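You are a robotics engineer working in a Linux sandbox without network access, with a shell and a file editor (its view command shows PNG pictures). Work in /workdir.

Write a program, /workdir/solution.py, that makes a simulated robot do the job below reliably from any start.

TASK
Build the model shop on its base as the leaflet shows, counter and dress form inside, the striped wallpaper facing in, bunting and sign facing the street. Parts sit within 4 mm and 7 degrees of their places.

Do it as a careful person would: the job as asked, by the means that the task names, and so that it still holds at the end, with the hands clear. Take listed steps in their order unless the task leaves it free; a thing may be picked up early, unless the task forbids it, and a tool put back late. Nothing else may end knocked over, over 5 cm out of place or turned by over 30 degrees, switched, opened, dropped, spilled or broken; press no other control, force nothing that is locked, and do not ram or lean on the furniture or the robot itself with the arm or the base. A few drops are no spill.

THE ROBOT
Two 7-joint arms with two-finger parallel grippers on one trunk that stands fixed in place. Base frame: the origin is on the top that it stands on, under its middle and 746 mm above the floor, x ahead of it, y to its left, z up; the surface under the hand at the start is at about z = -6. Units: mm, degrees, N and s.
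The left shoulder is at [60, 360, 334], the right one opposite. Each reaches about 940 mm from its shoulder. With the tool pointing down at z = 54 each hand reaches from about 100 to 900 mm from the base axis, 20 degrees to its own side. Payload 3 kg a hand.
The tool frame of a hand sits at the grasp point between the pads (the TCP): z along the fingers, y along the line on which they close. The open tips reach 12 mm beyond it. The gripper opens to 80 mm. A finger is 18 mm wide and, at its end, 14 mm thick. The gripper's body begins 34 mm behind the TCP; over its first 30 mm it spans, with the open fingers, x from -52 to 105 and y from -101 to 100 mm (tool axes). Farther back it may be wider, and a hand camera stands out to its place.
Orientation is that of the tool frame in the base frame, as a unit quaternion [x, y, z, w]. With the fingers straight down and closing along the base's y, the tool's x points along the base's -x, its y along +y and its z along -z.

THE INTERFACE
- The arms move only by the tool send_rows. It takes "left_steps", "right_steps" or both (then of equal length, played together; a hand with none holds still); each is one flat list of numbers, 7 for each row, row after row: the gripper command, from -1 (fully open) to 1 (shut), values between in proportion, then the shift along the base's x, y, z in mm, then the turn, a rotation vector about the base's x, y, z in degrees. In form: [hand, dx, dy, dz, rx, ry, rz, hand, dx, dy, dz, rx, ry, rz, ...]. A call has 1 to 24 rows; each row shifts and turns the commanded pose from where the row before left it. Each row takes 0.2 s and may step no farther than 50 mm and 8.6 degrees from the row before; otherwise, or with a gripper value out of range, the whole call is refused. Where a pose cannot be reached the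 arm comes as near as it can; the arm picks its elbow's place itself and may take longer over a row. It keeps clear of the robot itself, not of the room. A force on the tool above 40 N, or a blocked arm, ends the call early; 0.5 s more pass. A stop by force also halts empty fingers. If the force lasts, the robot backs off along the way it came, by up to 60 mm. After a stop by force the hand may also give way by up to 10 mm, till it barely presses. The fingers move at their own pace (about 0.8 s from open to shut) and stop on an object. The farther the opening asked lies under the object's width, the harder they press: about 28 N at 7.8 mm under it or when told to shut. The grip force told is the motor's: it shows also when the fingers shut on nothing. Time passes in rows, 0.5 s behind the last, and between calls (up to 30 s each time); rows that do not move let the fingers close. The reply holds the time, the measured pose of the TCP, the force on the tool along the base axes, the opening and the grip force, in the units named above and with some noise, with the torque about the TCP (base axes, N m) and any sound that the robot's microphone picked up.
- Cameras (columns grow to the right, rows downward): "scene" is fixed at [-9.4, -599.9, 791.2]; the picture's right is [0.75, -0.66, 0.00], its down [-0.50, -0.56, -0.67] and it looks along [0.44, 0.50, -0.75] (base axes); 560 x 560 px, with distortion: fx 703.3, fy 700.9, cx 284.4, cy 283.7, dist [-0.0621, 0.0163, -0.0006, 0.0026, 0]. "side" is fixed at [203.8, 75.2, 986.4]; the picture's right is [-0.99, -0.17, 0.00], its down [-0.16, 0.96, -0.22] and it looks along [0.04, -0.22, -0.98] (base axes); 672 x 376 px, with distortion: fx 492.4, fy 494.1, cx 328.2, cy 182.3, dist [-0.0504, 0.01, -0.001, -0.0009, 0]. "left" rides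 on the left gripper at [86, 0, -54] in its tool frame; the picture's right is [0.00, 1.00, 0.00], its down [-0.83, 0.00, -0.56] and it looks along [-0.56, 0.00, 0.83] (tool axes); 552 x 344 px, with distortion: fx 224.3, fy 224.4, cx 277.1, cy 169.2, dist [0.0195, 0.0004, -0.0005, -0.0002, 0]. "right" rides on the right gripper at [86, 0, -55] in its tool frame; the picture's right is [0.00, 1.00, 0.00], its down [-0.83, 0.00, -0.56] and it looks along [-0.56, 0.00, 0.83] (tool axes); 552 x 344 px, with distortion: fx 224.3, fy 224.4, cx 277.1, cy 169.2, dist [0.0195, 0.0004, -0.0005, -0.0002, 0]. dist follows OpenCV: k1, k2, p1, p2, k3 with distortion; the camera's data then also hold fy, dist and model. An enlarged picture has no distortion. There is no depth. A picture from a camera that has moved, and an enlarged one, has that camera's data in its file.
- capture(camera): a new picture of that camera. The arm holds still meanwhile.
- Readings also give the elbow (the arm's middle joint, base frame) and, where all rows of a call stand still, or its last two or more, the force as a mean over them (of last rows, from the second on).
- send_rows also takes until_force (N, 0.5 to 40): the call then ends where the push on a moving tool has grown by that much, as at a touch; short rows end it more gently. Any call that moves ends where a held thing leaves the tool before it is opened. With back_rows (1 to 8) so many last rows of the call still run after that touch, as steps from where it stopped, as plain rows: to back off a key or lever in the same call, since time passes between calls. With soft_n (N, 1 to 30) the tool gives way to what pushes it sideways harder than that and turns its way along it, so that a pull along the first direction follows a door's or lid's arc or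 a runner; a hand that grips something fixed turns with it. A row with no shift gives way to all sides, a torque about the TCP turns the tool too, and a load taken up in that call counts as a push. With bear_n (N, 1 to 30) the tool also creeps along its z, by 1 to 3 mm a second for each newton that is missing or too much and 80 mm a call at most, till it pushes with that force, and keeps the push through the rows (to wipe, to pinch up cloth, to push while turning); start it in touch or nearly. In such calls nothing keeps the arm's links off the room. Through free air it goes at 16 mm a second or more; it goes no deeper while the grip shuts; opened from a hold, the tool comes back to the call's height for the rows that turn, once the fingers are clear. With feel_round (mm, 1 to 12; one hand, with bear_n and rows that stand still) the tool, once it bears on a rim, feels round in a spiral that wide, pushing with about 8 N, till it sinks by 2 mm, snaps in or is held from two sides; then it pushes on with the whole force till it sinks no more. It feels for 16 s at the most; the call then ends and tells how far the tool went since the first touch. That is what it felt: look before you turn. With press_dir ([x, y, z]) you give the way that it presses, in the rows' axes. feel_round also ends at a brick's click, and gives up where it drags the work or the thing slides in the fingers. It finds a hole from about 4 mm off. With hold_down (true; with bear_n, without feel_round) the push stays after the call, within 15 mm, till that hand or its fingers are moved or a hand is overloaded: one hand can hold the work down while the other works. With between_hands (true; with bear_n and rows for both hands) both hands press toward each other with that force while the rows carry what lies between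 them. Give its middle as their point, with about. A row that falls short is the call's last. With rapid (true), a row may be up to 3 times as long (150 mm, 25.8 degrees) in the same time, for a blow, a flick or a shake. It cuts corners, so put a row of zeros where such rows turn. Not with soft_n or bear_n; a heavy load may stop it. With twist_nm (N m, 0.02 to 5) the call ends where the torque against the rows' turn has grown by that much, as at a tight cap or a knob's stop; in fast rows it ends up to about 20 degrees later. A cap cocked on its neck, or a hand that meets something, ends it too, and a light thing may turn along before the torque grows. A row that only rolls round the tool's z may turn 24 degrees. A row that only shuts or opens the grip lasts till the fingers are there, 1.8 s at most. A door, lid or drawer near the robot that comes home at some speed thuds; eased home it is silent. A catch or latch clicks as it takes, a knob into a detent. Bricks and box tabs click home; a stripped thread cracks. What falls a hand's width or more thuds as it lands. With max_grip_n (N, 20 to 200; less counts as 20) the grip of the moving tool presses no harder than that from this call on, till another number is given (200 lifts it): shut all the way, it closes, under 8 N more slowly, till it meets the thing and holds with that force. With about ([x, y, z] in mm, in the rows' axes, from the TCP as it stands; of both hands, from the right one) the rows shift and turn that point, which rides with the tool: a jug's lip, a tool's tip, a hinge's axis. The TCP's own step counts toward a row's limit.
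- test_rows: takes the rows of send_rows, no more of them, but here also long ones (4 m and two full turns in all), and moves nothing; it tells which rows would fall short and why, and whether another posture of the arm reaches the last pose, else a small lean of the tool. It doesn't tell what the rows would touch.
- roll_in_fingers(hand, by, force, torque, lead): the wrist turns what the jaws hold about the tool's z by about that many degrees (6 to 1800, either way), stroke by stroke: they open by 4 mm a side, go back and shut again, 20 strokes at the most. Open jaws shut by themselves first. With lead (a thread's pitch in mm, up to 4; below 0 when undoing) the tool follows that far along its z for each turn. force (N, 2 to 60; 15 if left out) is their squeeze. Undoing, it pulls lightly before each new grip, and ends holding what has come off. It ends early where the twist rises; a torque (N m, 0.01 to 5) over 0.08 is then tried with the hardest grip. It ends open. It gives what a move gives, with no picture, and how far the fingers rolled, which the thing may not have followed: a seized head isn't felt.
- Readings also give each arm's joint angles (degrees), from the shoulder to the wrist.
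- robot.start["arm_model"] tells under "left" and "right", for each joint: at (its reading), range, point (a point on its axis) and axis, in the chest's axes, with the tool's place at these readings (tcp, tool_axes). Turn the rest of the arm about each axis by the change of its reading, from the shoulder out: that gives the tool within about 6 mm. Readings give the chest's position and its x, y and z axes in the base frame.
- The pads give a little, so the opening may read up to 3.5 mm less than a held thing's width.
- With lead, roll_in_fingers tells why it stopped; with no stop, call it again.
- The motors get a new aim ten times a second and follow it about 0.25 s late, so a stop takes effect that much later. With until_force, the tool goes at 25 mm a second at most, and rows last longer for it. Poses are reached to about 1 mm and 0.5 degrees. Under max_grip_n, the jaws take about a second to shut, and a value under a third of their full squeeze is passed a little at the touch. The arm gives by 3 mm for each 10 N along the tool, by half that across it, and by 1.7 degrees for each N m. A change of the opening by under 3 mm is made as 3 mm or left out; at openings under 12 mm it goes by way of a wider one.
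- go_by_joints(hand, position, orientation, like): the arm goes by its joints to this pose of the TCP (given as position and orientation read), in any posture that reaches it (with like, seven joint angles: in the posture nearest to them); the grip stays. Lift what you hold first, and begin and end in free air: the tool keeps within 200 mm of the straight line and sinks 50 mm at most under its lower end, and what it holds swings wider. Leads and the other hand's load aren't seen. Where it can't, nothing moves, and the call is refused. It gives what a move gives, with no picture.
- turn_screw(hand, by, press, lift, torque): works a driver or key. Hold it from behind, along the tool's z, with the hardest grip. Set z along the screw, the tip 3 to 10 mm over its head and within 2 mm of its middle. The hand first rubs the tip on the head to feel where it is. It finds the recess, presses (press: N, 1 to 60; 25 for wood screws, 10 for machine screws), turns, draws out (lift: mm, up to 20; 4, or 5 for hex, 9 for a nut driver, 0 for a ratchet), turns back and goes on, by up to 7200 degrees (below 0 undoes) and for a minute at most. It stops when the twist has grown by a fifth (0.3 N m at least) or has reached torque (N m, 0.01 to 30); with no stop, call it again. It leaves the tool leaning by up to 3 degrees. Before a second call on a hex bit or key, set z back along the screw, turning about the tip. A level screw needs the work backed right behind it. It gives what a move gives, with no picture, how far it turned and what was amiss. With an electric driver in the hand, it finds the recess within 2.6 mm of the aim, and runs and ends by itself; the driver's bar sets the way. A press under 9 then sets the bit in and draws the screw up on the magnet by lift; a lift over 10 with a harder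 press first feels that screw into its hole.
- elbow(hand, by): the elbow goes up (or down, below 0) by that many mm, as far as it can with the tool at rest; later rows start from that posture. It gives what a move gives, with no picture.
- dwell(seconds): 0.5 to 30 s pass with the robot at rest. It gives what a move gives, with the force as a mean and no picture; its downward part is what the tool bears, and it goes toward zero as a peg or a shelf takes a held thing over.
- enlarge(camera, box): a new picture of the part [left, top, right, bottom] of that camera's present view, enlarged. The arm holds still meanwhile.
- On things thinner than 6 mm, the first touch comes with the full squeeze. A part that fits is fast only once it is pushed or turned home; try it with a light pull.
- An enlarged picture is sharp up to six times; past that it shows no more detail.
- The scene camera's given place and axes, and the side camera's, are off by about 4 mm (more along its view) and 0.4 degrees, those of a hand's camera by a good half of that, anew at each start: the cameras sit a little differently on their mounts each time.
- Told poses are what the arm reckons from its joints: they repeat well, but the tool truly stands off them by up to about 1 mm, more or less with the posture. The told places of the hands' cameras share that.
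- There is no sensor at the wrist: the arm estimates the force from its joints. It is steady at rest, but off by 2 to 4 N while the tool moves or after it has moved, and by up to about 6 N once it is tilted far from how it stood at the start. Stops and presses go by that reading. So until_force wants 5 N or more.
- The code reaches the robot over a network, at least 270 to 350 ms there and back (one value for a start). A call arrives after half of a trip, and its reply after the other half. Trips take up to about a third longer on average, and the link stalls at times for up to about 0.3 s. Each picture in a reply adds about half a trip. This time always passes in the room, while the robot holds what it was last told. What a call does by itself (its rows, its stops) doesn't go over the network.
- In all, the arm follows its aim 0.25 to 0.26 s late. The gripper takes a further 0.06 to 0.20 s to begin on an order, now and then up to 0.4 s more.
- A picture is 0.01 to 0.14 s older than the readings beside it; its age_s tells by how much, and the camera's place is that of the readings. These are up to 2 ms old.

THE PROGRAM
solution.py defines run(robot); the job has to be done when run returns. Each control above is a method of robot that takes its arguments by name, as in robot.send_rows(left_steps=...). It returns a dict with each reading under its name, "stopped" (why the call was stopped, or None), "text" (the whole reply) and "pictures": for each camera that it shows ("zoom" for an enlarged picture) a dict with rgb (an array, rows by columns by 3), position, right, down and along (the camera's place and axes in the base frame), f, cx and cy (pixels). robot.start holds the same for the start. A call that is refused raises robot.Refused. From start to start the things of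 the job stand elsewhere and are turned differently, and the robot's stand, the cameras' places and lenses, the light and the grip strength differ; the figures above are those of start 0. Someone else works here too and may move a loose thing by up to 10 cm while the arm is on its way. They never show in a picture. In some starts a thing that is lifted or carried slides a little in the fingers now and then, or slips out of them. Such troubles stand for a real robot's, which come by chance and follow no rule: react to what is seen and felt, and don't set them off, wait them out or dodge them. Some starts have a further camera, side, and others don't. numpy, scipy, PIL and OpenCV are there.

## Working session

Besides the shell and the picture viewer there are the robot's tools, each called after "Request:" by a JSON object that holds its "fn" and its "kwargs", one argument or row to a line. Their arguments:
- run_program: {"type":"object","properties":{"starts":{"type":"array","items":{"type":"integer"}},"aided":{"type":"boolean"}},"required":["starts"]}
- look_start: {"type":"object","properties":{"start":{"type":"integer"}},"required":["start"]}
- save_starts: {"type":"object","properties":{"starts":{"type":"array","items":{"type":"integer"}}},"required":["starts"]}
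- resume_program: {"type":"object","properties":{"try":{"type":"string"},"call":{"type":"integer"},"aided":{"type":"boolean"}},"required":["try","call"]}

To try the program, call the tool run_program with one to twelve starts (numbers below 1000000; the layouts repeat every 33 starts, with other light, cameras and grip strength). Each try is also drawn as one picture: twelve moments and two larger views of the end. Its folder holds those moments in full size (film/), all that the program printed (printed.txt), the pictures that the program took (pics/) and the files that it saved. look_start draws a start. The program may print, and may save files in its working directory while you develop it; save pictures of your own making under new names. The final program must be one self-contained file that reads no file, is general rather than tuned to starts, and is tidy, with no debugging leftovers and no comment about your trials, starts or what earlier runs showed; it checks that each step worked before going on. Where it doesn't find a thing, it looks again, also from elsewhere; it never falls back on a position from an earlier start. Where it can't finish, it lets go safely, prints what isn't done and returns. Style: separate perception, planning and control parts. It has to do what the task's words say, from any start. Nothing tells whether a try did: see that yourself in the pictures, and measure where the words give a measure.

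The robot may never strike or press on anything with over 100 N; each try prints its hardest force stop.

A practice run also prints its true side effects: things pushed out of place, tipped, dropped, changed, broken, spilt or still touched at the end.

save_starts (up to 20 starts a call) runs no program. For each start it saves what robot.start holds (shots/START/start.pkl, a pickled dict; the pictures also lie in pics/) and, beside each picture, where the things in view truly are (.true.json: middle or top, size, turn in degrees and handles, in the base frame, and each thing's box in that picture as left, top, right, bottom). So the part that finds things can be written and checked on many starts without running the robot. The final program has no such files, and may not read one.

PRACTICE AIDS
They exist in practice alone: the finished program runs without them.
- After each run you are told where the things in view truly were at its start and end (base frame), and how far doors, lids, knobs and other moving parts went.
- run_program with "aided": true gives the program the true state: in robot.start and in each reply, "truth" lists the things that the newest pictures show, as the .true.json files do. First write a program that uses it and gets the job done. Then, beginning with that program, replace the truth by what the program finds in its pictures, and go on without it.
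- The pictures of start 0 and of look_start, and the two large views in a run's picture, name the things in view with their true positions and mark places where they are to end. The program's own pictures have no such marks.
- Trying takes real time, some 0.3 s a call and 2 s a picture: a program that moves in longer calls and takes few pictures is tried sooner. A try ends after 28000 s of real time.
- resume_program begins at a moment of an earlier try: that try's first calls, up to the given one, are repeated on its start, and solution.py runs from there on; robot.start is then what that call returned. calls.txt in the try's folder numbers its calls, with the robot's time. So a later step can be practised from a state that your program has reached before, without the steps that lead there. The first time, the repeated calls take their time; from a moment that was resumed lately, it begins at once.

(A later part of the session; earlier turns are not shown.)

```bash
cd /workdir && cat dev/src/00_head* dev/src/10_kit* dev/src/20_world*
```

```text
"""Builds the model shop on its base, step by step as the leaflet shows.

Sections: geometry, the kit, perception, planning, control, the job.
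Lengths are in mm, angles in degrees, poses are 4 x 4 matrices.
"""
import copy
import itertools
from contextlib import suppress
from dataclasses import dataclass, replace
from functools import cache, cached_property

import cv2
import numpy as np
from numpy.linalg import inv as inverse
from scipy import ndimage
from scipy.spatial.transform import Rotation

# =============================================================================
# Geometry
# =============================================================================

UP = np.array([0.0, 0.0, 1.0])


def pose(x=0.0, y=0.0, z=0.0, rx=0.0, ry=0.0, rz=0.0):
    """Pose from a shift and a rotation vector."""
    T = np.eye(4)
    T[:3, :3] = cv2.Rodrigues(np.radians([rx, ry, rz]))[0]
    T[:3, 3] = x, y, z
    return T


def apply(T, points):
    return np.asarray(points, float) @ T[:3, :3].T + T[:3, 3]


def shifted(T, by):
    out = T.copy()
    out[:3, 3] += by
    return out


def slid(T, x, y, turn):
    """The pose after a shift and a turn on the level."""
    return pose(*(T[:3, 3] + (x, y, 0)), rz=turn) @ shifted(T, -T[:3, 3])


def turn_between(A, B):
    """Rotation vector, in the outer frame, that turns pose A into pose B."""
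    return Rotation.from_matrix(B[:3, :3] @ A[:3, :3].T).as_rotvec(degrees=True)


def yaw_of(T):
    return np.degrees(np.arctan2(T[1, 0], T[0, 0]))


def angle_between(a, b):
    return np.degrees(np.arccos(np.clip(unit(a) @ unit(b), -1, 1)))


def norm(v):
    return np.linalg.norm(v, axis=-1)


def unit(v):
    v = np.asarray(v, float)
    return v / np.maximum(norm(v), 1e-9)[..., None]


def dot(a, b):
    return np.einsum("...i,...i->...", a, b)


def first(items):
    return items[0]


def wrap(angle, period=360.0):
    return (angle + period / 2) % period - period / 2


@dataclass
class Boxes:
    """Blocks, given by the poses of their middles and their half sizes."""
    poses: np.ndarray
    halves: np.ndarray

    @staticmethod
    def spanning(*spans):
        """Blocks from (x0, x1, y0, y1, z0, z1)."""
        ends = np.reshape(spans, (-1, 3, 2)).astype(float)
        poses = np.tile(np.eye(4), (len(ends), 1, 1))
        poses[:, :3, 3] = ends.mean(2)
        return Boxes(poses, np.ptp(ends, axis=2) / 2)

    def __add__(self, other):
        return Boxes(np.concatenate([self.poses, other.poses]), np.concatenate([self.halves, other.halves]))

    def __getitem__(self, chosen):
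        return Boxes(self.poses[chosen], self.halves[chosen])

    def moved(self, T):
        return Boxes(T @ self.poses, self.halves)

    def corners(self, spare=0.0):
        offsets = (self.halves[:, None] + spare) * list(itertools.product((-1, 1), repeat=3))
        return (offsets @ self.poses[:, :3, :3].swapaxes(1, 2) + self.poses[:, None, :3, 3]).reshape(-1, 3)

    def local(self, points):
        """Points in the frame of each block: (..., block, 3)."""
        turns, middles = self.poses[:, :3, :3], self.poses[:, :3, 3]
        return np.tensordot(points, turns, (-1, 1)) - np.einsum("bi,bij->bj", middles, turns)

    def distances(self, points):
        return norm(np.maximum(np.abs(self.local(points)) - self.halves, 0))

    def gaps(self, poses, halves):
        """Least distance from these blocks to each of the given ones; below 0 where they overlap."""
        bound = self.distances(poses[:, :3, 3]) - norm(halves)[:, None]
        theirs, mine = np.nonzero(bound < 40)
        back = self.poses[mine, :3, :3].transpose(0, 2, 1)
        turn = back @ poses[theirs, :3, :3]
        offset = dot(back, (poses[theirs, :3, 3] - self.poses[mine, :3, 3])[:, None])
        own, other = np.broadcast_to(np.eye(3), turn.shape), turn.transpose(0, 2, 1)
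        crossed = np.cross(own[:, :, None], other[:, None] + 1e-6).reshape(-1, 9, 3)
        axes = unit(np.concatenate([own, other, crossed], 1))
        apart = (np.abs(dot(axes, offset[:, None])) - dot(np.abs(axes), self.halves[mine, None])
                 - dot(np.abs(axes @ turn), halves[theirs, None]))
        bound[theirs, mine] = np.maximum(bound[theirs, mine], apart.max(1))
        return bound.min(1, initial=1e3)

    def hide(self, eye, points, pad=0.0):
        """Which of the points these blocks, grown by pad, hide from the eye."""
        start, ends, halves = self.local(eye), self.local(points), self.halves + pad
        with np.errstate(divide="ignore", invalid="ignore"):
            a, b = (-halves - start) / (ends - start), (halves - start) / (ends - start)
        enter, leave = np.minimum(a, b).max(-1), np.maximum(a, b).min(-1)
        return ((enter < leave) & (enter < 1) & (enter > 0)).any(-1)


# =============================================================================
# The kit, at its nominal size
# =============================================================================

TAB = 8.5
HOLE_DEPTH = 9.0
WALL_HEIGHT = 70.0
BASE_HEIGHT = 14.0
RACK_HEIGHT = 14.0


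class Shape:
    """A solid of stacked rings: circles (radius, z) or rectangles (half length, half width, z).

    holes are the dark rectangles (x, y, length, width) in its top; hue is that of its paint, in degrees.
    """

    def __init__(self, profile, holes=(), hue=None):
        self.round = len(profile[0]) == 2
        if self.round:
            angles = np.radians(np.arange(0, 360, 15))
            ring = np.c_[np.cos(angles), np.sin(angles)]
            profile = [(r, r, z) for r, z in profile]
        else:
            ring = np.array([(1, 1), (-1, 1), (-1, -1), (1, -1)])
        self.profile, self.holes, self.hue = np.array(profile, float), holes, hue
        self.rings = np.array([np.c_[ring * (hx, hy), np.full(len(ring), z)] for hx, hy, z in profile])
        self.bottom, self.top = self.profile[[0, -1], 2]
        self.half = self.profile[:, :2].max(0)
        self.flat = self.half[1] < 3


def panel(length, tab_length, height=WALL_HEIGHT):
    tab, half = tab_length / 2, length / 2
    return Shape([(tab, 1.8, 0), (tab, 1.8, TAB), (half, 2, TAB), (half, 2, TAB + height)])


BASE = Shape([(95, 58, -BASE_HEIGHT), (95, 58, 0)], holes=[
    (0, 47, 136, 4), (-73, 22, 4, 30), (73, 22, 4, 30), (-48, -3, 40, 4), (28, -3, 80, 4),
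    (-30, 26, 30, 16), (28, 20, 14, 14), (-78, -36, 14, 14), (-18, -36, 14, 14), (78, -38, 14, 14)])
RACK = Shape([(82.5, 105, -RACK_HEIGHT), (82.5, 105, 0)], holes=[
    (0, 90, 136, 4), (0, 45, 80, 4), (-40, 0, 40, 4), (45, 0, 30, 4), (-45, -45, 30, 4), (-35, -90, 50, 4),
    (45, -90, 14, 14)])
ROOF = Shape([(68, 21, 0), (71, 23, 5), (79, 29, 5), (79, 29, 18)], holes=[(-12, -16, 50, 4), (54, 10, 13, 13)])
COUNTER = Shape([(14, 7, 0), (14.9, 7.9, 1), (14.9, 7.9, 27.5), (17, 9, 28.5), (17, 9, 31.5)], hue=172)
CHIMNEY = Shape([(5.5, 5.5, 0), (6.4, 6.4, 1), (6.4, 6.4, 28.5), (8, 8, 29), (8, 8, 32.5)], hue=10)
STAND = Shape([(5.9, 0), (6.9, 1), (6.9, 18), (2.2, 21), (2.2, 41.5), (1, 43.5)], hue=35)
FORM = Shape([(10, 0), (10, 3), (6.5, 14), (9.5, 25), (3, 29), (3, 33)], hue=290)
POT = Shape([(5.9, 0), (6.9, 1), (6.9, 10), (9.4, 24), (5.5, 24.2), (8.6, 28.5), (2.5, 31.8)], hue=8)
LAMP = Shape([(5.9, 0), (6.9, 1), (6.9, 20.5), (2.6, 26.5), (2.6, 65), (4.9, 65), (7.1, 79), (8.3, 79), (0.6, 85.5)])


@dataclass(eq=False)
class Thing:
    """A thing on the table; its frame lies at its foot, that of a board in its top."""
    name: str
    shape: Shape
    pose: np.ndarray = None
    scale: float = 1.0

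    def at(self, x=0.0, y=0.0, z=0.0, yaw=0.0):
        """Pose of a place that is given in this thing's nominal measures."""
        return self.pose @ pose(*np.multiply((x, y, z), self.scale), rz=yaw)

    def box(self):
        (hx, hy), shape = self.shape.half, self.shape
        return Boxes.spanning(self.scale * np.array([-hx, hx, -hy, hy, shape.bottom, shape.top]))

    @property
    def middle(self):
        return apply(self.pose, self.box().poses[0, :3, 3])

    @property
    def tilt(self):
        return angle_between(self.pose[:3, 2], UP)

    def corners(self, spare=0.0):
        return self.box().moved(self.pose).corners(spare)


@dataclass
class Hold:
    """How a part is held: pose is its pose in the tool frame, taken the one at which it was taken up."""
    hand: str
    pose: np.ndarray
    width: float
    taken: np.ndarray = None


@dataclass(eq=False)
class Part(Thing):
    """A part of the shop.

    seat: x, y and z of its foot on the thing named in support.
    entry: how deep it goes into that thing, or over it.
    turns: the turns about its upright at which it is seated rightly.
    berth: x, y and z of its foot in the rack, if it has a place there.
    sidestep: how far beside its seat, along y, it comes down past its neighbours.
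    pads: (x, z, closing direction, width) of the places where the fingers may take it.
    printed: the side, along y, on which a panel bears its stripes, bunting or letters.
    carrier: the name of the thing that it stands in now.
    """
    support: str = "base"
    seat: tuple = ()
    entry: float = HOLE_DEPTH
    turns: tuple = (0,)
    berth: tuple = None
    sidestep: float = 0.0
    pads: tuple = ()
    printed: int = 0
    carrier: str = None
    hold: Hold = None

    def __post_init__(self):
        if self.berth and self.pose is None:
            self.carrier = "rack"

    @property
    def placed(self):
        return self.carrier == self.support

    @property
    def loose(self):
        return self.pose is not None and not self.hold and not self.carrier


def kit_parts():
    """The parts in the order of the leaflet's steps."""
    def wall(name, shape, seat, turn, berth, offsets=(0,), z=0.0, **more):
        return Part(name, shape, seat=(*seat, z - TAB), entry=TAB, turns=(turn,), berth=(*berth, -TAB),
                    pads=[(offset, shape.top - 14, 90, 4) for offset in offsets], **more)

    def turned(name, shape, seat, height, width, **more):
        return Part(name, shape, seat=seat, turns=tuple(range(0, 360, 15)),
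                    pads=[(0, height, direction, width) for direction in range(0, 180, 15)], **more)

    return [
        Part("counter", COUNTER, seat=(-30, 26, -HOLE_DEPTH), turns=(0, 180),
             pads=[(0, 26, 90, 18), (0, 26, 0, 34), (10, 26, 90, 18), (-10, 26, 90, 18)]),
        turned("stand", STAND, (28, 20, -HOLE_DEPTH), 18, 14),
        turned("dress form", FORM, (0, 0, 30), 25, 18, support="stand", entry=13.5),
        wall("long wall", panel(150, 136), (0, 47), 0, (0, 90), (0, -25, 25), printed=-1),
        wall("left wall", panel(44, 30), (-73, 22), -90, (-45, -45), sidestep=-4, printed=1),
        wall("right wall", panel(44, 30), (73, 22), 90, (45, 0), sidestep=-4, printed=1),
        wall("window", panel(94, 80), (28, -3), 0, (0, 45), (0, -24, 24), sidestep=-4, printed=-1),
        wall("gate", panel(54, 40), (-48, -3), 0, (-40, 0), sidestep=-5, printed=1),
        Part("roof", ROOF, seat=(0, 22, WALL_HEIGHT - 5), entry=5, pads=[(x, 14, 90, 58) for x in (0, -20, 20)]),
        Part("chimney", CHIMNEY, support="roof", seat=(54, 10, ROOF.top - HOLE_DEPTH), turns=(0, 90, 180, 270),
             pads=[(0, 27, 0, 16), (0, 27, 90, 16)]),
        wall("sign", panel(64, 50, 24), (-12, -16), 0, (-35, -90), z=ROOF.top, support="roof", printed=-1),
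        turned("lamp", LAMP, (78, -38, -HOLE_DEPTH), 78, 16, berth=(45, -90, -HOLE_DEPTH)),
        turned("left pot", POT, (-78, -36, -HOLE_DEPTH), 23.5, 18),
        turned("middle pot", POT, (-18, -36, -HOLE_DEPTH), 23.5, 18),
    ]

CARD_LEAN = 31.0
NEAREST_LEAFLET = 450.0
CELL = 5
CELLS = np.moveaxis(np.mgrid[0:700:CELL, -750:450:CELL, 0:1][..., 0], 0, -1).astype(float)
ROBOT_FEET = Boxes.spanning((-100, 160, -460, -260, -20, 0), (-100, 160, 260, 460, -20, 0), (-55, 55, -55, 55, -20, 0))
COLUMNS = Boxes.spanning((-100, 115, -415, -305, 0, 400), (-100, 115, 305, 415, 0, 400), (-60, 20, -30, 30, 0, 400))
WALLS = Boxes.spanning((800, 900, -1500, 1500, -50, 1500), (150, 900, 500, 900, -50, 1500),
                       (-1000, 150, 522, 900, -50, 1500), (-1000, -260, -1500, 1500, -50, 1500))
WORK_MIDDLE = np.array([350.0, -150.0])


def at_cells(values, points):
    """Of values for the CELLS, those under the points."""
    rows, columns = np.moveaxis(np.int32((points[..., :2] - CELLS[0, 0, :2]) / CELL + 0.5), -1, 0)
    return values[rows.clip(0, len(values) - 1), columns.clip(0, len(values.T) - 1)]


def backdrop(bands):
    """The leaflets, which lean back from their feet at (x, from y, to y), and the walls beyond."""
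    boxes = WALLS
    for x, low, high in bands:
        boxes += Boxes.spanning((0, 200, low, high, -50, 315)).moved(pose(x, ry=CARD_LEAN))
    return boxes


def blocks(things):
    """Blocks for those of the things whose poses are known."""
    return sum((thing.box().moved(thing.pose) for thing in things if thing.pose is not None), Boxes.spanning())


@dataclass
class Goal:
    """A place for a part: in the frame of its support or, with none, on the bare table."""
    support: Thing
    place: np.ndarray
    turns: tuple
    entry: float = 0.0
    sidestep: float = 0.0

    def pose(self, turn):
        return (self.support.pose if self.support else np.eye(4)) @ self.place @ pose(rz=turn)


class World:
    """What is known of the table and of the things on it.

    strays: blocks for low things that are not of the kit; room: the bare table round each of the CELLS.
    """

    def __init__(self):
        self.table = -6.0
        self.backdrop = backdrop([(470, -1500, 1500)])
        self.strays, self.room = Boxes.spanning(), np.full(CELLS.shape[:2], np.inf)
        self.base, self.rack = Thing("base", BASE), Thing("rack", RACK)
        self.parts = kit_parts()
        self.things = {thing.name: thing for thing in [self.base, self.rack, *self.parts]}

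    def set_scale(self, scale):
        for thing in self.things.values():
            thing.scale = scale

    def seat(self, part):
        """Where the part belongs."""
        return Goal(self.things[part.support], pose(*np.multiply(part.seat, part.scale)), part.turns,
                    part.entry * part.scale, part.sidestep)

    def berth(self, part):
        return Goal(self.rack, pose(*np.multiply(part.berth, part.scale)),
                    part.turns if part.shape.round else (0, 180), part.entry * part.scale)

    def sockets(self, part):
        goals = [self.seat(part)] + ([self.berth(part)] if part.berth else [])
        return [goal for goal in goals if goal.support.pose is not None]

    def seated_pose(self, part):
        return self.seat(part).pose(part.turns[0])

    def riders(self, thing):
        """The parts that stand in or on this thing."""
        near = [part for part in self.parts if part.carrier == thing.name]
        return near + [rider for part in near for rider in self.riders(part)]

    def board_under(self, thing):
        """The base, rack or roof that a thing stands in, or else the thing itself."""
        while isinstance(thing, Part) and thing.carrier and thing.shape is not ROOF:
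            thing = self.things[thing.carrier]
        return thing

    def held(self, hand):
        return next((part for part in self.parts if part.hold and part.hold.hand == hand), None)

    def offset(self, rider, thing):
        """A rider's pose in the frame of the thing; until the rack is found, its riders are as they were packed."""
        return self.berth(rider).place if thing.pose is None else inverse(thing.pose) @ rider.pose

    def move(self, thing, T):
        """Give a thing a new pose, and take its riders along."""
        for part in self.riders(thing):
            part.pose = T @ self.offset(part, thing)
        thing.pose = T

    def lodge(self, part, T):
        """Note that a part was seen at this pose: in one of its sockets, or loose."""
        part.carrier = None
        for goal in self.sockets(part):
            home = min(map(goal.pose, goal.turns), key=lambda home: norm(turn_between(home, T)))
            if norm((home - T)[:3, 3]) < 3 and norm(turn_between(home, T)[:3 - part.shape.round]) < 6:
                part.carrier, T = goal.support.name, home
        self.move(part, T)

    def imagined(self):
        """A copy in which things may be moved about."""
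        return copy.deepcopy(self, {id(thing.shape): thing.shape for thing in self.things.values()})

    def boards(self, without=None):
        return blocks(board for board in (self.base, self.rack) if board is not without)

    def blockers(self, thing):
        """What may hide this thing."""
        return blocks(part for part in self.parts if part is not thing) + self.boards(thing).moved(pose(z=-0.5))

    def floor(self):
        """What the finger tips may come close to."""
        return Boxes.spanning((-1000, 1000, -1500, 1500, self.table - 100, self.table)) + ROBOT_FEET + self.boards()

    def clutter(self, without=()):
        return self.backdrop + self.strays + blocks(part for part in self.parts if part not in without)

    def others(self, thing=None):
        """Blocks for all that is known of the kit, but for this thing and its riders."""
        own = [thing, *self.riders(thing)] if thing else []
        return blocks(other for other in self.things.values() if other not in own)

    def relief(self, thing):
        """For each of the CELLS, the height on which a thing would come to rest there."""
        heights = np.full(CELLS.shape[:2], self.table)
        for corners in self.others(thing).corners().reshape(-1, 8, 3) if isinstance(thing, Part) else ():
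            hull = cv2.convexHull(np.int32(np.round((corners - CELLS[0, 0]) / CELL))[:, 1::-1].copy())
            heights = np.maximum(heights, cv2.fillConvexPoly(heights.copy(), hull, corners[:, 2].max()))
        return heights

    def room_at(self, points):
        return at_cells(self.room, points)
```

```bash
cd /workdir && cat dev/src/30_picture* dev/src/32_edges* 
```

```text
# =============================================================================
# Perception: pictures
# =============================================================================

class Picture:
    """A picture of a hand's camera.

    mount: the camera's error on the hand, which calibration fills in.
    tool: the pose of that hand; robot: blocks for the parts of the robot that may stand in the view.
    """

    def __init__(self, data, mount):
        self.mount, self.tool, self.robot = mount, None, None
        self.rgb = np.asarray(data["rgb"], np.uint8)
        self.focal, self.centre = data["f"], np.array([data["cx"], data["cy"]])
        self.size = np.array(self.rgb.shape[1::-1])
        self.told = np.eye(4)
        self.told[:3, :3] = Rotation.from_matrix(np.c_[data["right"], data["down"], data["along"]]).as_matrix()
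        self.told[:3, 3] = data["position"]

    @property
    def camera(self):
        return self.told @ pose(*self.mount)

    @cached_property
    def light(self):
        """Linear in the light that fell, so that blurred edges lie where they should."""
        return (self.rgb.astype(np.float32) / 255) ** 2.2

    @cached_property
    def smooth_light(self):
        return cv2.GaussianBlur(self.light, (0, 0), 1.0)

    def pixels(self, seen):
        """Pixels of points that are given in the camera's frame."""
        return self.centre + self.focal * seen[..., :2] / np.maximum(seen[..., 2:], 1.0)

    def project(self, points):
        return self.pixels(apply(inverse(self.camera), points))

    def inside(self, pixels, border=0.0):
        return ((pixels > border) & (pixels < self.size - 1 - border)).all(-1)

    def on_level(self, pixels, z):
        """Where the rays through these pixels meet the level z."""
        camera = self.camera
        flat = (np.asarray(pixels, float) - self.centre) / self.focal
        rays = np.concatenate([flat, np.ones_like(flat[..., :1])], -1) @ camera[:3, :3].T
        return camera[:3, 3] + rays * (z - camera[2, 3]) / np.minimum(rays[..., 2:], -1e-3)

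    def sample(self, image, pixels):
        rows = pixels.reshape(-1, pixels.shape[-2], 2).astype(np.float32)
        values = cv2.remap(image, rows[..., 0], rows[..., 1], cv2.INTER_LINEAR, borderMode=cv2.BORDER_REPLICATE)
        return values.reshape(pixels.shape[:-1] + image.shape[2:])


# =============================================================================
# Perception: fitting the kit's shapes to the edges in pictures
# =============================================================================

HOLE_PLAY = 0.2
PAD_MIDDLE = 4.0


@dataclass
class Edges:
    """Points on a shape's edges. faces are the two normals there; dark points into a hole."""
    points: np.ndarray
    along: np.ndarray
    faces: np.ndarray
    dark: np.ndarray

    def __getitem__(self, chosen):
        return Edges(self.points[chosen], self.along[chosen], self.faces[chosen], self.dark[chosen])

    def __len__(self):
        return len(self.points)


def side_faces(shape):
    low, high = shape.rings[:-1], shape.rings[1:]
    return unit(np.cross(np.roll(low, -1, 1) - low, high - low))


@cache
def edges_of(shape):
    rings, sides = shape.rings, side_faces(shape)
    cap = np.tile(UP, (1, rings.shape[1], 1))
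    faces = np.concatenate([-cap, sides, cap])
    none = np.zeros(3)
    lines = [(*line, none) for group in ((rings, np.roll(rings, -1, 1), faces[:-1], faces[1:]),
                                         (rings[:-1], rings[1:], sides, np.roll(sides, 1, 1)))
             for line in zip(*(part.reshape(-1, 3) for part in group))]
    for x, y, length, width in shape.holes:
        corners = (x, y, shape.top) + np.array([(1, 1, 0), (-1, 1, 0), (-1, -1, 0), (1, -1, 0)]) * (
            length / 2 + HOLE_PLAY, width / 2 + HOLE_PLAY, 0)
        lines += [(a, b, UP, UP, np.cross(UP, unit(b - a))) for a, b in zip(corners, np.roll(corners, -1, 0))]
    samples = []
    for a, b, first, second, dark in lines:
        length = norm(b - a)
        count = int(np.ceil(length / 2 if length < 4 else np.sqrt(length) * 1.5))
        samples += [(a + (b - a) * (k + 1) / (count + 1), unit(b - a), (first, second), dark) for k in range(count)]
    return Edges(*map(np.array, zip(*samples)))


def hides_itself(shape, eye, points):
    """Which points on the shape it hides from the eye, both in its own frame."""
    hidden = np.zeros(len(points), bool)
    starts = points + 0.4 * unit(eye - points)
    for low, high, sides in zip(shape.rings[:-1], shape.rings[1:], side_faces(shape)):
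        if high[0, 2] > low[0, 2]:
            normals = np.vstack([sides, -UP, UP])
            outside = starts @ normals.T - np.r_[dot(sides, low), -low[0, 2], high[0, 2]] + 0.1
            closing = (starts - eye) @ normals.T
            with np.errstate(divide="ignore", invalid="ignore"):
                crossing = outside / closing
            enter = np.where(closing > 0, crossing, 0).max(1)
            hidden |= np.maximum(enter, 0) < np.where(closing < 0, crossing, 1).min(1)
    return hidden


def edges_facing(shape, eye):
    """The outline, the creases and the holes of a shape as an eye in its frame sees them."""
    edges = edges_of(shape)
    facing = dot(edges.faces, unit(eye - edges.points)[:, None])
    sharp = (dot(edges.faces[:, 0], edges.faces[:, 1]) < 0.6) | edges.dark.any(1)
    edges = edges[(facing.max(1) > 0) & ((facing.min(1) <= 0) | sharp & (facing.min(1) > 0.1))]
    return edges[~hides_itself(shape, eye, edges.points)]


def visible_edges(thing, picture, blockers=None):
    """The edges of a thing that a picture shows."""
    eye = picture.camera[:3, 3]
    edges = edges_facing(thing.shape, apply(inverse(thing.pose), eye) / thing.scale)
    points = apply(thing.pose, edges.points * thing.scale)
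    seen = picture.inside(picture.project(points), 4) & ((points - eye) @ picture.camera[:3, 2] > 20)
    seen[seen] = ~picture.robot.hide(eye, points[seen])
    if blockers is not None:
        seen[seen] = ~blockers.hide(eye, points[seen], 0.8)
    return edges[seen]


def finger_outline(opening):
    """The fingers as they stand in their own camera's view."""
    inner = opening / 2
    return Boxes.spanning(*[(-half, half, side * (inner + near), side * (inner + far), z0, z1) for side in (-1, 1)
                            for half, near, far, z0, z1 in ((10, 0.3, 15.5, -7.5, 13), (11.5, 8, 22, -19, -7),
                                                            (12, 13, 28, -40, -19))])


def normals_in_picture(thing, picture, edges):
    """Pixels of the edges, unit normals there (into the hole, at a hole's rim), and pixels for each mm."""
    def pixels(points):
        return picture.project(apply(thing.pose, points * thing.scale))

    at = pixels(edges.points)
    normals = unit(pixels(edges.points + edges.along) - at)[:, ::-1] * (1, -1)
    normals *= np.where(dot(pixels(edges.points + edges.dark) - at, normals) < 0, -1, 1)[:, None]
    depth = (apply(thing.pose, edges.points * thing.scale) - picture.camera[:3, 3]) @ picture.camera[:3, 2]
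    return at, normals, picture.focal / depth


def edge_profiles(picture, pixels, normals, dark, reach):
    """Offsets across the edges, in pixels, and how strong an edge there is at each."""
    offsets = np.arange(-np.ceil(reach) - 2, np.ceil(reach) + 2.1, 0.5)
    lines = pixels[:, None] + offsets[:, None] * normals[:, None]
    sideways = (normals[:, ::-1] * (1, -1))[:, None]
    light = np.mean([picture.sample(picture.light, lines + k * sideways) for k in (-3, -1.5, 0, 1.5, 3)], 0)
    slope = ndimage.gaussian_filter1d(light, 2.0, axis=1, order=1) / (light.mean(1, keepdims=True) + 0.02) * 5
    strength = np.where(dark[:, None], np.maximum(-slope.mean(-1), 0), norm(slope) / np.sqrt(3))
    return offsets, strength


def match_edges(thing, picture, edges, reach):
    """Look up to reach mm across each edge for it: pixels found, normals, weights, and pixels for each mm."""
    pixels, normals, density = normals_in_picture(thing, picture, edges)
    span = np.maximum(reach * density, 2.5)
    offsets, strength = edge_profiles(picture, pixels, normals, edges.dark.any(1), span.max())
    before, here, after = strength[:, :-2], strength[:, 1:-1], strength[:, 2:]
    away = offsets[1:-1] / span[:, None]
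    merit = np.sqrt(here) * np.exp(-away ** 2) * ((here >= before) & (here > after) & (np.abs(away) <= 1))
    pick = np.arange(len(edges)), merit.argmax(1)
    before, here, after = before[pick], here[pick], after[pick]
    offset = offsets[1:-1][pick[1]] + 0.25 * (before - after) / np.minimum(before - 2 * here + after, -1e-6)
    weights = np.clip((here - 0.04) / 0.16, 0, 1) * (merit[pick] > 0)
    return pixels + np.clip(offset, -span, span)[:, None] * normals, normals, weights, density


@dataclass
class Fit:
    """met tells, for each view and each point on its edges, whether the picture has an edge there."""
    values: np.ndarray
    met: list

    @property
    def share(self):
        return sum(map(sum, self.met)) / (sum(map(len, self.met)) + 15)

    @property
    def support(self):
        """How many more points are met than missed."""
        return sum((2 * met - 1).sum() for met in self.met)

    @property
    def worst_share(self):
        return min((met.mean() for met in self.met if len(met) > 20), default=1.0)


def fit_edges(views, place, sigmas, reaches):
    """Find the values that lay things' edges on those of the pictures.

    views: (thing, picture, blockers); place(values) sets poses, scales or mounts; sigmas: how well the
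    values, which begin at 0, are known before.
    """
    values, sigmas = np.zeros(len(sigmas)), np.asarray(sigmas, float)
    for reach in reaches:
        place(values)
        matches = []
        for thing, picture, blockers in views:
            edges = visible_edges(thing, picture, blockers)
            if len(edges):
                matches.append((thing, picture, edges.points, *match_edges(thing, picture, edges, reach)))
        if not matches:
            return Fit(values, [])
        found = np.concatenate([match[5] for match in matches])
        noise = np.concatenate([np.hypot(0.12 * reach + 0.05, 0.4 / match[6]) for match in matches])

        def misses(trial):
            place(trial)
            return np.concatenate([
                dot(picture.project(apply(thing.pose, points * thing.scale)) - pixels, normals) / density
                for thing, picture, points, pixels, normals, _, density in matches]) / noise

        miss = misses(values)
        slopes = np.array([misses(values + step) - miss for step in np.diag(sigmas) * 1e-3]).T * 1e3
        change = np.zeros(len(values))
        for _ in range(6):
            weighted = slopes.T * found / (1 + ((miss + slopes @ change) / 2) ** 2) ** 2 / 3
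            information = weighted @ slopes + np.eye(len(values))
            change = -np.linalg.solve(information, weighted @ miss + values / sigmas)
        values = values + change * sigmas
    met = found * (np.abs(misses(values)) < 2.5)
    return Fit(values, np.split(met, np.cumsum([len(match[5]) for match in matches])[:-1]))


def fit_pose(thing, pictures, sigmas, blockers, reaches, frame):
    """Refine a thing's pose. sigmas: x, y, z, rx, ry, rz in the frame, and perhaps the scale."""
    start, scale = inverse(frame) @ thing.pose, thing.scale
    spin = start[:3, 2] * thing.shape.round

    def place(values):
        thing.pose = frame @ pose(*values[:3], *(values[3:6] - spin * (spin @ values[3:6]))) @ start
        thing.scale = scale * (1 + values[6:].sum())

    return fit_edges([(thing, picture, blockers) for picture in pictures], place, np.maximum(sigmas, 1e-4), reaches)


def fit_standing(thing, pictures, blockers, reaches):
    """Refine the pose of a thing that rests on a level; height and tilt take up the arm's own errors."""
    return fit_pose(thing, pictures, (3, 3, 0.8, 0.1, 0.1, 3), blockers, reaches, pose(*thing.pose[:3, 3]))


def fit_held(part, tool, picture, sigmas, blockers, reaches, sags=(0,), swings=(0,)):
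    """Refine the pose of a held part, which may have sagged and swung between the pads."""
    pads = tool @ pose(z=PAD_MIDDLE, ry=np.degrees(np.arctan2(tool[2, 0], tool[2, 2])))
    start, found = inverse(pads) @ part.pose, []
    deepest = min(tool_gap(blockers, part.box(), part.pose), 0) - 2
    for sag, swing in itertools.product(sags, swings):
        part.pose = pads @ pose(z=-sag, ry=swing) @ start
        fit = fit_pose(part, [picture], np.maximum(sigmas, (0, 0, 1.5 * bool(sag), 0, 0, 0)), blockers, reaches, pads)
        if not found or tool_gap(blockers, part.box(), part.pose) > deepest:
            found.append((fit.support - 12 * bool(found), fit, part.pose))
    _, fit, part.pose = max(found, key=first)
    if fit is not found[0][1]: note("SAG", found[0][0], fit.support)  #DBG
    return fit


def fit_mount(base, pictures, base_sigmas, rise):
    """(fit, base, camera's error on its hand) by pictures all round the base, which is first taken that much higher."""
    twin, start, mount = copy.copy(base), shifted(base.pose, rise * UP), np.zeros(6)
    views = [(twin, copy.copy(picture), None) for picture in pictures]

    def place(values):
        twin.pose, twin.scale, mount[:] = start @ pose(*values[:6]), base.scale * (1 + values[6]), values[7:13]
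        for (_, view, _), picture, error in zip(views, pictures, values[13:].reshape(-1, 6)):
            view.told, view.mount = picture.told @ pose(*error), mount

    sigmas = base_sigmas + [2] * 3 + [0.25] * 3 + ([0.3] * 3 + [0.06] * 3) * len(pictures)
    return fit_edges(views, place, sigmas, (7, 4, 2.5, 1.5, 0.8, 0.5)), twin, mount
```

```bash
cd /workdir && cat dev/src/34_find* dev/src/36_table* 
```

```text
# =============================================================================
# Perception: finding things
# =============================================================================

FAINT_EDGE = 0.01
OUTLINE_POINTS = 48
ON_LEVEL, ANY_WAY = np.array([1, 1, 0, 0, 0, 1]), np.ones(6)
ARM_ERROR = (0.5, 0.5, 0.5, 0, 0, 0)
PRINT_CONTRAST = 0.04
SPHERE = np.array([(np.sqrt(1 - z * z) * np.cos(2.4 * k), np.sqrt(1 - z * z) * np.sin(2.4 * k), z)
                   for k, z in enumerate(np.linspace(-1, 1, 300))], np.float32)


def stitched(tiles):
    """One picture from enlarged parts of the same view."""
    focal = tiles[0].focal
    low = np.min([-tile.centre * focal / tile.focal for tile in tiles], 0)
    high = np.max([(tile.size - tile.centre) * focal / tile.focal for tile in tiles], 0)
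    whole = copy.copy(tiles[0])
    whole.centre, whole.size = -low, (high - low).astype(int)
    rays = (np.stack(np.meshgrid(*map(np.arange, whole.size)), -1) - whole.centre) / focal
    total = weight = 1e-6
    for tile in tiles:
        pixels = rays * tile.focal + tile.centre
        share = np.clip(np.minimum(pixels + 1, tile.size - pixels), 0, 30).prod(-1)[..., None]
        total, weight = total + share * tile.sample(tile.rgb, pixels), weight + share
    whole.rgb = np.round(total / weight).astype(np.uint8)
    return whole


def best_first(sightings):
    return sorted(sightings, key=first, reverse=True)


@cache
def outline(shape, direction):
    """Short pieces of the edges that are seen from one of the SPHERE's directions: their starts, then their ends."""
    edges = edges_facing(shape, 500 * SPHERE[direction])
    spread = np.cumsum(norm(np.cross(edges.along, SPHERE[direction])))
    edges = edges[np.searchsorted(spread, (np.arange(OUTLINE_POINTS) + 0.5) * spread[-1] / OUTLINE_POINTS)]
    return np.float32(np.r_[edges.points, edges.points + edges.along])


class Evidence:
    """The edges in a picture of a level, apart from those that known blocks hide or explain.

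    Each pixel holds the cosine and sine of twice its edge's direction, by the edge's clearness, so that
    clutter without a common direction sums to nothing.
    """

    def __init__(self, picture, level, known):
        self.picture, self.camera, self.blurred = picture, picture.camera, {}
        self.density = picture.focal / norm(picture.on_level(picture.size / 2, level) - self.camera[:3, 3])
        down, right = np.gradient(np.log(picture.smooth_light + 0.02), axis=(0, 1))
        edges = ((down - 1j * right) ** 2).mean(-1)
        slope = np.sqrt(np.abs(edges)) + 1e-6
        ridge = np.maximum(slope - cv2.GaussianBlur(slope, (0, 0), 3.0), 0) ** 2
        edges *= ridge / (cv2.dilate(ridge, np.ones((3, 3))) + FAINT_EDGE ** 2) / slope ** 2
        coarse = np.stack(np.meshgrid(*(np.linspace(2, end - 3, int(end / self.density / 2.5)) for end in picture.size)), -1)
        hidden = (picture.robot + known).hide(self.camera[:3, 3], picture.on_level(coarse, level), 1)
        self.open = cv2.resize(np.float32(~hidden), tuple(picture.size))
        self.edges = np.dstack([edges.real, edges.imag]).astype(np.float32) * self.open[..., None]

    def field(self, blur):
        """The edges, spread by that many mm, and as a third channel whether the view is open."""
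        if blur not in self.blurred:
            spread = max(blur * self.density, 1.0)
            edges = cv2.GaussianBlur(self.edges, (0, 0), spread) * np.hypot(1.2, spread)
            self.blurred[blur] = np.dstack([edges / np.maximum(norm(edges), 1)[..., None], self.open])
        return self.blurred[blur]

    def votes(self, thing, poses, blur):
        """For each pose, how much of the thing's outline lies on edges, and how much of it is in view."""
        seen = np.float32(inverse(self.camera) @ poses)
        turns, origins = seen[:, :3, :3], seen[:, None, :3, 3]
        eyes = -(origins @ turns)[:, 0] - thing.box().poses[0, :3, 3]
        directions, index = np.unique((np.float32(eyes) @ SPHERE.T).argmax(1), return_inverse=True)
        pieces = np.array([outline(thing.shape, k) for k in directions])
        points = np.float32(pieces * thing.scale)[index] @ turns.transpose(0, 2, 1) + origins
        starts, ends = np.split((points[..., 0] + 1j * points[..., 1]) / np.maximum(points[..., 2], 1), 2, axis=1)
        pixels = np.complex64(starts * self.picture.focal + complex(*self.picture.centre))
        along = (ends - starts) ** 2
        found = cv2.remap(self.field(blur), pixels.real, pixels.imag, cv2.INTER_NEAREST)
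        agree = (found[..., 0] * along.real + found[..., 1] * along.imag) / (np.abs(along) + 1e-12)
        return agree.mean(1), found[..., 2].mean(1)

    def colours(self, points):
        """The sum of the colours at each row of points, as far as they are in view."""
        pixels = self.picture.project(points)
        shown = self.picture.inside(pixels) * self.picture.sample(self.open, pixels)
        return (self.picture.sample(self.picture.rgb, pixels) * shown[..., None]).sum(1)


@cache
def stances(shape):
    """The turns at which a shape can rest on a level; upright first."""
    points = shape.rings.reshape(-1, 3) - (shape.top + shape.bottom) / 2 * UP
    found = [np.eye(4)]
    for axis in np.eye(3)[:1 if shape.round else 2]:
        tilts = [pose(0, 0, 0, *axis * angle) for angle in range(190 if shape.round else 360)]
        heights = np.array([-apply(tilt, points)[:, 2].min() for tilt in tilts])
        found += [tilts[k] for k in range(8, len(tilts) - 8) if heights[k] <= heights[k - 8:k + 9].min()]
    return np.array(found)


def settled(shape, T):
    """The pose, taken to a stance if it is near one; a round shape is spun so that its x is level."""
    down = T[:3, :3] @ max(stances(shape)[:, 2, :3], key=lambda up: up @ T[2, :3])
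    middle, tilt = pose(*apply(T, (shape.top + shape.bottom) / 2 * UP)), angle_between(down, UP)
    if np.radians(tilt) * max(shape.top, *shape.half) < 3:
        T = middle @ pose(0, 0, 0, *unit(np.cross(down, UP)) * tilt) @ inverse(middle) @ T
    return T @ pose(rz=np.degrees(np.arctan2(-T[2, 0], T[2, 1])) * shape.round)


def print_contrast(part, picture, blockers):
    """The side of a panel that a picture shows, and how strongly pink and pale take turns along it; None if unseen."""
    eye = picture.camera[:3, 3]
    facing = unit(eye - part.middle) @ part.pose[:3, 1]
    along = np.arange(6 - part.shape.half[0], part.shape.half[0] - 6, 0.5)
    points = apply(part.pose, part.scale * np.array([[(x, 2 * np.sign(facing), part.shape.top - z) for x in along]
                                                     for z in (9, 10, 11, 12)]))
    pixels = picture.project(points)
    shown = (picture.inside(pixels) & ~(picture.robot + blockers).hide(eye, points, 1)).all(0)
    if abs(facing) < 0.35 or shown.mean() < 0.4:
        return None
    light = picture.sample(picture.smooth_light, pixels).mean(0)[shown] + 0.005
    redness = np.log(light[:, 0] / light[:, 1])
    return np.sign(facing), np.median(np.abs(redness - ndimage.gaussian_filter1d(redness, 12)))


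class Finder:
    """Finds things in a set of pictures."""

    def __init__(self, world, pictures):
        self.world, self.pictures, self.random = world, pictures, np.random.default_rng(0)

    def strewn(self, thing, turns, area, count):
        """Poses of a thing at rest in an area (two opposite corners), each at one of the turns and any heading."""
        poses = turns[self.random.integers(len(turns), size=count)]
        poses[:, :3, :3] = (Rotation.from_rotvec(self.random.uniform(0, 2 * np.pi, (count, 1)) * UP).as_matrix()
                            @ poses[:, :3, :3])
        middles = np.c_[self.random.uniform(*area, (count, 2)), np.zeros(count)]
        poses[:, :3, 3] = middles - poses[:, :3, :3] @ thing.box().poses[0, :3, 3]
        rim = thing.shape.rings.reshape(-1, 3) * thing.scale
        relief, probes = self.world.relief(thing), self.random.dirichlet(np.full(len(rim), 2 / len(rim)), 30) @ rim
        for chunk in np.array_split(poses, count // 20000 + 1):
            chunk[:, 2, 3] = -(chunk[:, 2, :3] @ rim.T).min(1)
            points = probes @ chunk[:, :3, :3].swapaxes(1, 2) + chunk[:, None, :3, 3]
            clear = np.maximum(points[..., 2] - 2 * thing.box().halves.min(), 0)
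            chunk[:, 2, 3] += np.maximum((at_cells(relief, points) - clear).max(1), self.world.table)
        return poses

    def likeness(self, thing, poses, evidence, blur):
        """How well the pictures bear out each pose of a thing, with the largest of its riders."""
        riders = sorted(self.world.riders(thing), key=lambda part: -part.shape.half[0])[:3]
        votes = np.zeros((2, len(poses)))
        for member in [thing, *riders]:
            own = poses if member is thing else poses @ self.world.offset(member, thing)
            for view in evidence:
                near = np.flatnonzero(view.picture.inside(view.picture.project(own[:, :3, 3]), -300))
                for start in range(0, len(near), 4000):
                    chunk = near[start:start + 4000]
                    votes[:, chunk] += view.votes(member, own[chunk], blur)
        return votes[0] / (votes[1] + 0.3 * (1 + len(riders)))

    def possible(self, thing, poses, evidence):
        """Which poses keep out of the other things, and show the thing's hue."""
        box = thing.box()
        fits = self.world.others(thing).gaps(poses @ box.poses, np.repeat(box.halves, len(poses), 0)) > -8
        if thing.shape.hue is not None:
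            heights = np.linspace(0.15, 0.85, 6)[:, None] * thing.shape.top * thing.scale
            colours = sum(view.colours(poses[:, None, :3, 3] + heights * poses[:, None, :3, 2]) for view in evidence)
            hue, saturation, _ = cv2.cvtColor(np.float32([colours]), cv2.COLOR_RGB2HSV)[0].T
            fits &= (np.abs(wrap(hue - thing.shape.hue)) < 40) & (saturation > 0.25)
        return fits

    def climb(self, thing, poses, evidence, blur, freedom):
        """The likeliest poses near the given ones that differ from each other, with their likeness; the best first."""
        middle, size = thing.box().poses[0], norm(thing.box().halves[0])
        poses = poses[np.argsort(-self.likeness(thing, poses, evidence, blur))[:10000]]
        if not len(poses) or not len(poses := poses[self.possible(thing, poses, evidence)]):
            return []
        for count, blur in zip((1500, 600, 300, 200, 150, 150), np.geomspace(blur, 1, 3).repeat(2)):
            trials = np.repeat([poses[:count] @ middle], 10, 0)
            nudges = self.random.normal(0, 0.7 * blur, (9, trials.shape[1], 6)) * freedom
            turns = Rotation.from_rotvec(nudges[..., 3:].reshape(-1, 3) / size).as_matrix()
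            trials[1:, :, :3, :3] = turns.reshape(9, -1, 3, 3) @ trials[1:, :, :3, :3]
            trials[1:, :, :3, 3] += nudges[..., :3]
            trials = trials @ inverse(middle)
            scores = self.likeness(thing, trials.reshape(-1, 4, 4), evidence, blur).reshape(10, -1)
            order = np.argsort(-scores.max(0))
            poses, scores = trials[scores.argmax(0)[order], order], scores.max(0)[order]
        marks = np.c_[poses[:, :3, 3], size * poses[:, :3, 2], size * poses[:, :3, 0] * bool(thing.shape.holes)]
        distinct = []
        for k in np.flatnonzero(self.possible(thing, poses, evidence)):
            if all(norm(marks[k] - marks[other]) > 10 for other in distinct):
                distinct.append(k)
        return list(zip(scores[distinct], poses[distinct]))

    def fitted(self, thing, T, freedom):
        """(share of its edges that are met, pose) of a thing that is fitted from the pose T."""
        world = self.world.imagined()
        twin = world.things[thing.name]
        world.move(twin, T)
        blockers, middle = world.blockers(twin), pose(*twin.middle)
        fit = fit_pose(twin, self.pictures, freedom * (3, 3, 3, 6, 6, 6), blockers, (3, 2, 1.2, 1.2), middle)
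        fit.met = [met for picture in self.pictures
                   for met in fit_pose(copy.copy(twin), [picture], ARM_ERROR, blockers, (1.5, 0.7), middle).met]
        return fit.share, twin.pose

    def sightings(self, thing, poses, freedom=ANY_WAY):
        """(merit, pose) of where a thing may be, starting from the poses; the best first."""
        world, blur = self.world, np.clip(norm(thing.box().halves[0]) / 14, 2, 6)
        known = blocks(part for part in world.parts
                       if part is not thing and not part.shape.holes and part not in world.riders(thing))
        evidence = [Evidence(picture, world.table, known) for picture in self.pictures]
        found = []
        for likeness, T in self.climb(thing, poses, evidence, blur, freedom)[:8] if evidence else ():
            share, T = self.fitted(thing, T, freedom)
            found.append((share + likeness / 2, T))
        return best_first(found)

    def upright(self, thing, area):
        return self.sightings(thing, self.strewn(thing, stances(thing.shape)[:1], area, 150000), ON_LEVEL)

    def anyhow(self, thing, area, count=250000, guesses=()):
        """Sightings of a thing that may stand, lie, lean or stick in one of its holes."""
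        if not isinstance(thing, Part):
            return self.upright(thing, area)
        level = stances(thing.shape)
        leaning = level[self.random.integers(len(level), size=20000)]
        tilts = self.random.normal(0, 0.3, (len(leaning), 3)) * self.random.choice([0.5, 2], (len(leaning), 1))
        leaning[:, :3, :3] = Rotation.from_rotvec(tilts).as_matrix() @ leaning[:, :3, :3]
        found = best_first(self.sightings(thing, self.strewn(thing, level, area, count), ON_LEVEL)
                           + self.sightings(thing, self.strewn(thing, leaning, area, 2 * count)))
        seeds = [*guesses, *(T for _, T in found[:5]), *(goal.pose(goal.turns[0]) for goal in self.world.sockets(thing))]
        return best_first(found + self.sightings(thing, np.repeat(np.reshape(seeds, (-1, 4, 4)), 20, 0)))

    def facing(self, part, T):
        """The pose of a panel, turned round if the pictures show its print on the other side."""
        twin, vote = replace(part, pose=T), 0.0
        for picture in self.pictures:
            if seen := print_contrast(twin, picture, self.world.blockers(part)):
                note("  face", part.name, *seen)  #DBG
                vote += seen[0] * np.log(seen[1] / PRINT_CONTRAST)
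        return T @ pose(rz=180) if vote * part.printed < 0 else T


# =============================================================================
# Perception: the table
# =============================================================================

STRAY_HEIGHT = 18.0


def covered_cells(evidence, level):
    """Which of the CELLS show something else than the bare wooden top, in all pictures that show them.

    Edges alone may be the wood's grain, and count only where they join a patch of another colour.
    """
    central = norm(CELLS[..., :2] - WORK_MIDDLE) < 220
    seen = wooden = bare = False
    for view in evidence:
        picture = view.picture
        pixels = picture.project(CELLS + level * UP)
        edges = picture.sample(view.field(2.0), pixels)
        shown = picture.inside(pixels) & (edges[..., 2] > 0.99)
        shade = np.log(picture.sample(picture.smooth_light, pixels) + 0.01)
        tint = shade - shade.mean(-1, keepdims=True)
        wood = np.median(tint[shown & central], 0)
        depth = tint @ wood / (wood @ wood)
        alike = shown & (depth > 0.55) & (depth < 1.7) & (unit(tint) @ unit(wood) > 0.94)
        seen, wooden, bare = seen | shown, wooden | alike, bare | alike & (norm(edges[..., :2]) < 0.2)
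    covered = ndimage.grey_closing(ndimage.grey_opening(np.uint8(seen & ~bare), 2), 3)
    covered = ndimage.binary_propagation(ndimage.grey_opening(np.uint8(seen & ~wooden), 2), mask=covered)
    covered = covered[tuple(ndimage.distance_transform_edt(~seen, return_distances=False, return_indices=True))]
    pieces = ndimage.label(1 - ndimage.grey_closing(np.uint8(covered), 3))[0]
    return pieces != np.bincount(pieces[pieces > 0]).argmax()


def stray_blocks(covered, level):
    """Blocks for the things that stand by themselves on the bare top."""
    islands = [CELLS[island] for island in ndimage.find_objects(ndimage.label(covered)[0])]
    return Boxes.spanning(*[(*cells[[0, -1], 0, 0], *cells[0, [0, -1], 1], level, level + STRAY_HEIGHT)
                            for cells in islands if 2 < min(cells.shape[:2]) and max(cells.shape[:2]) < 20])


def leaflet_bands(covered):
    """(x of the foot, from y, to y) of what stands along the far side of the table."""
    xs, ys = CELLS[:, 0, 0], CELLS[0, :, 1]
    feet = np.where(covered, 0, xs[:, None]).max(0).clip(NEAREST_LEAFLET, 640)
    feet = (ndimage.median_filter(feet, 11).reshape(-1, 6).min(1) + 10) // 10 * 10
    runs = [(x, [y for _, y in run]) for x, run in itertools.groupby(zip(feet.repeat(6), ys), first)]
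    return [(x, run[0], run[-1] + CELL) for x, run in runs]



def map_table(world, pictures):
    """Note what stands on the table beside the kit."""
    known = world.others() + ROBOT_FEET
    known = Boxes(known.poses, known.halves + 3)
    covered = covered_cells([Evidence(picture, world.table, known) for picture in pictures], world.table)
    world.backdrop, world.strays = backdrop(leaflet_bands(covered)), stray_blocks(covered, world.table)
    world.room = ndimage.distance_transform_edt(~covered) * CELL
```

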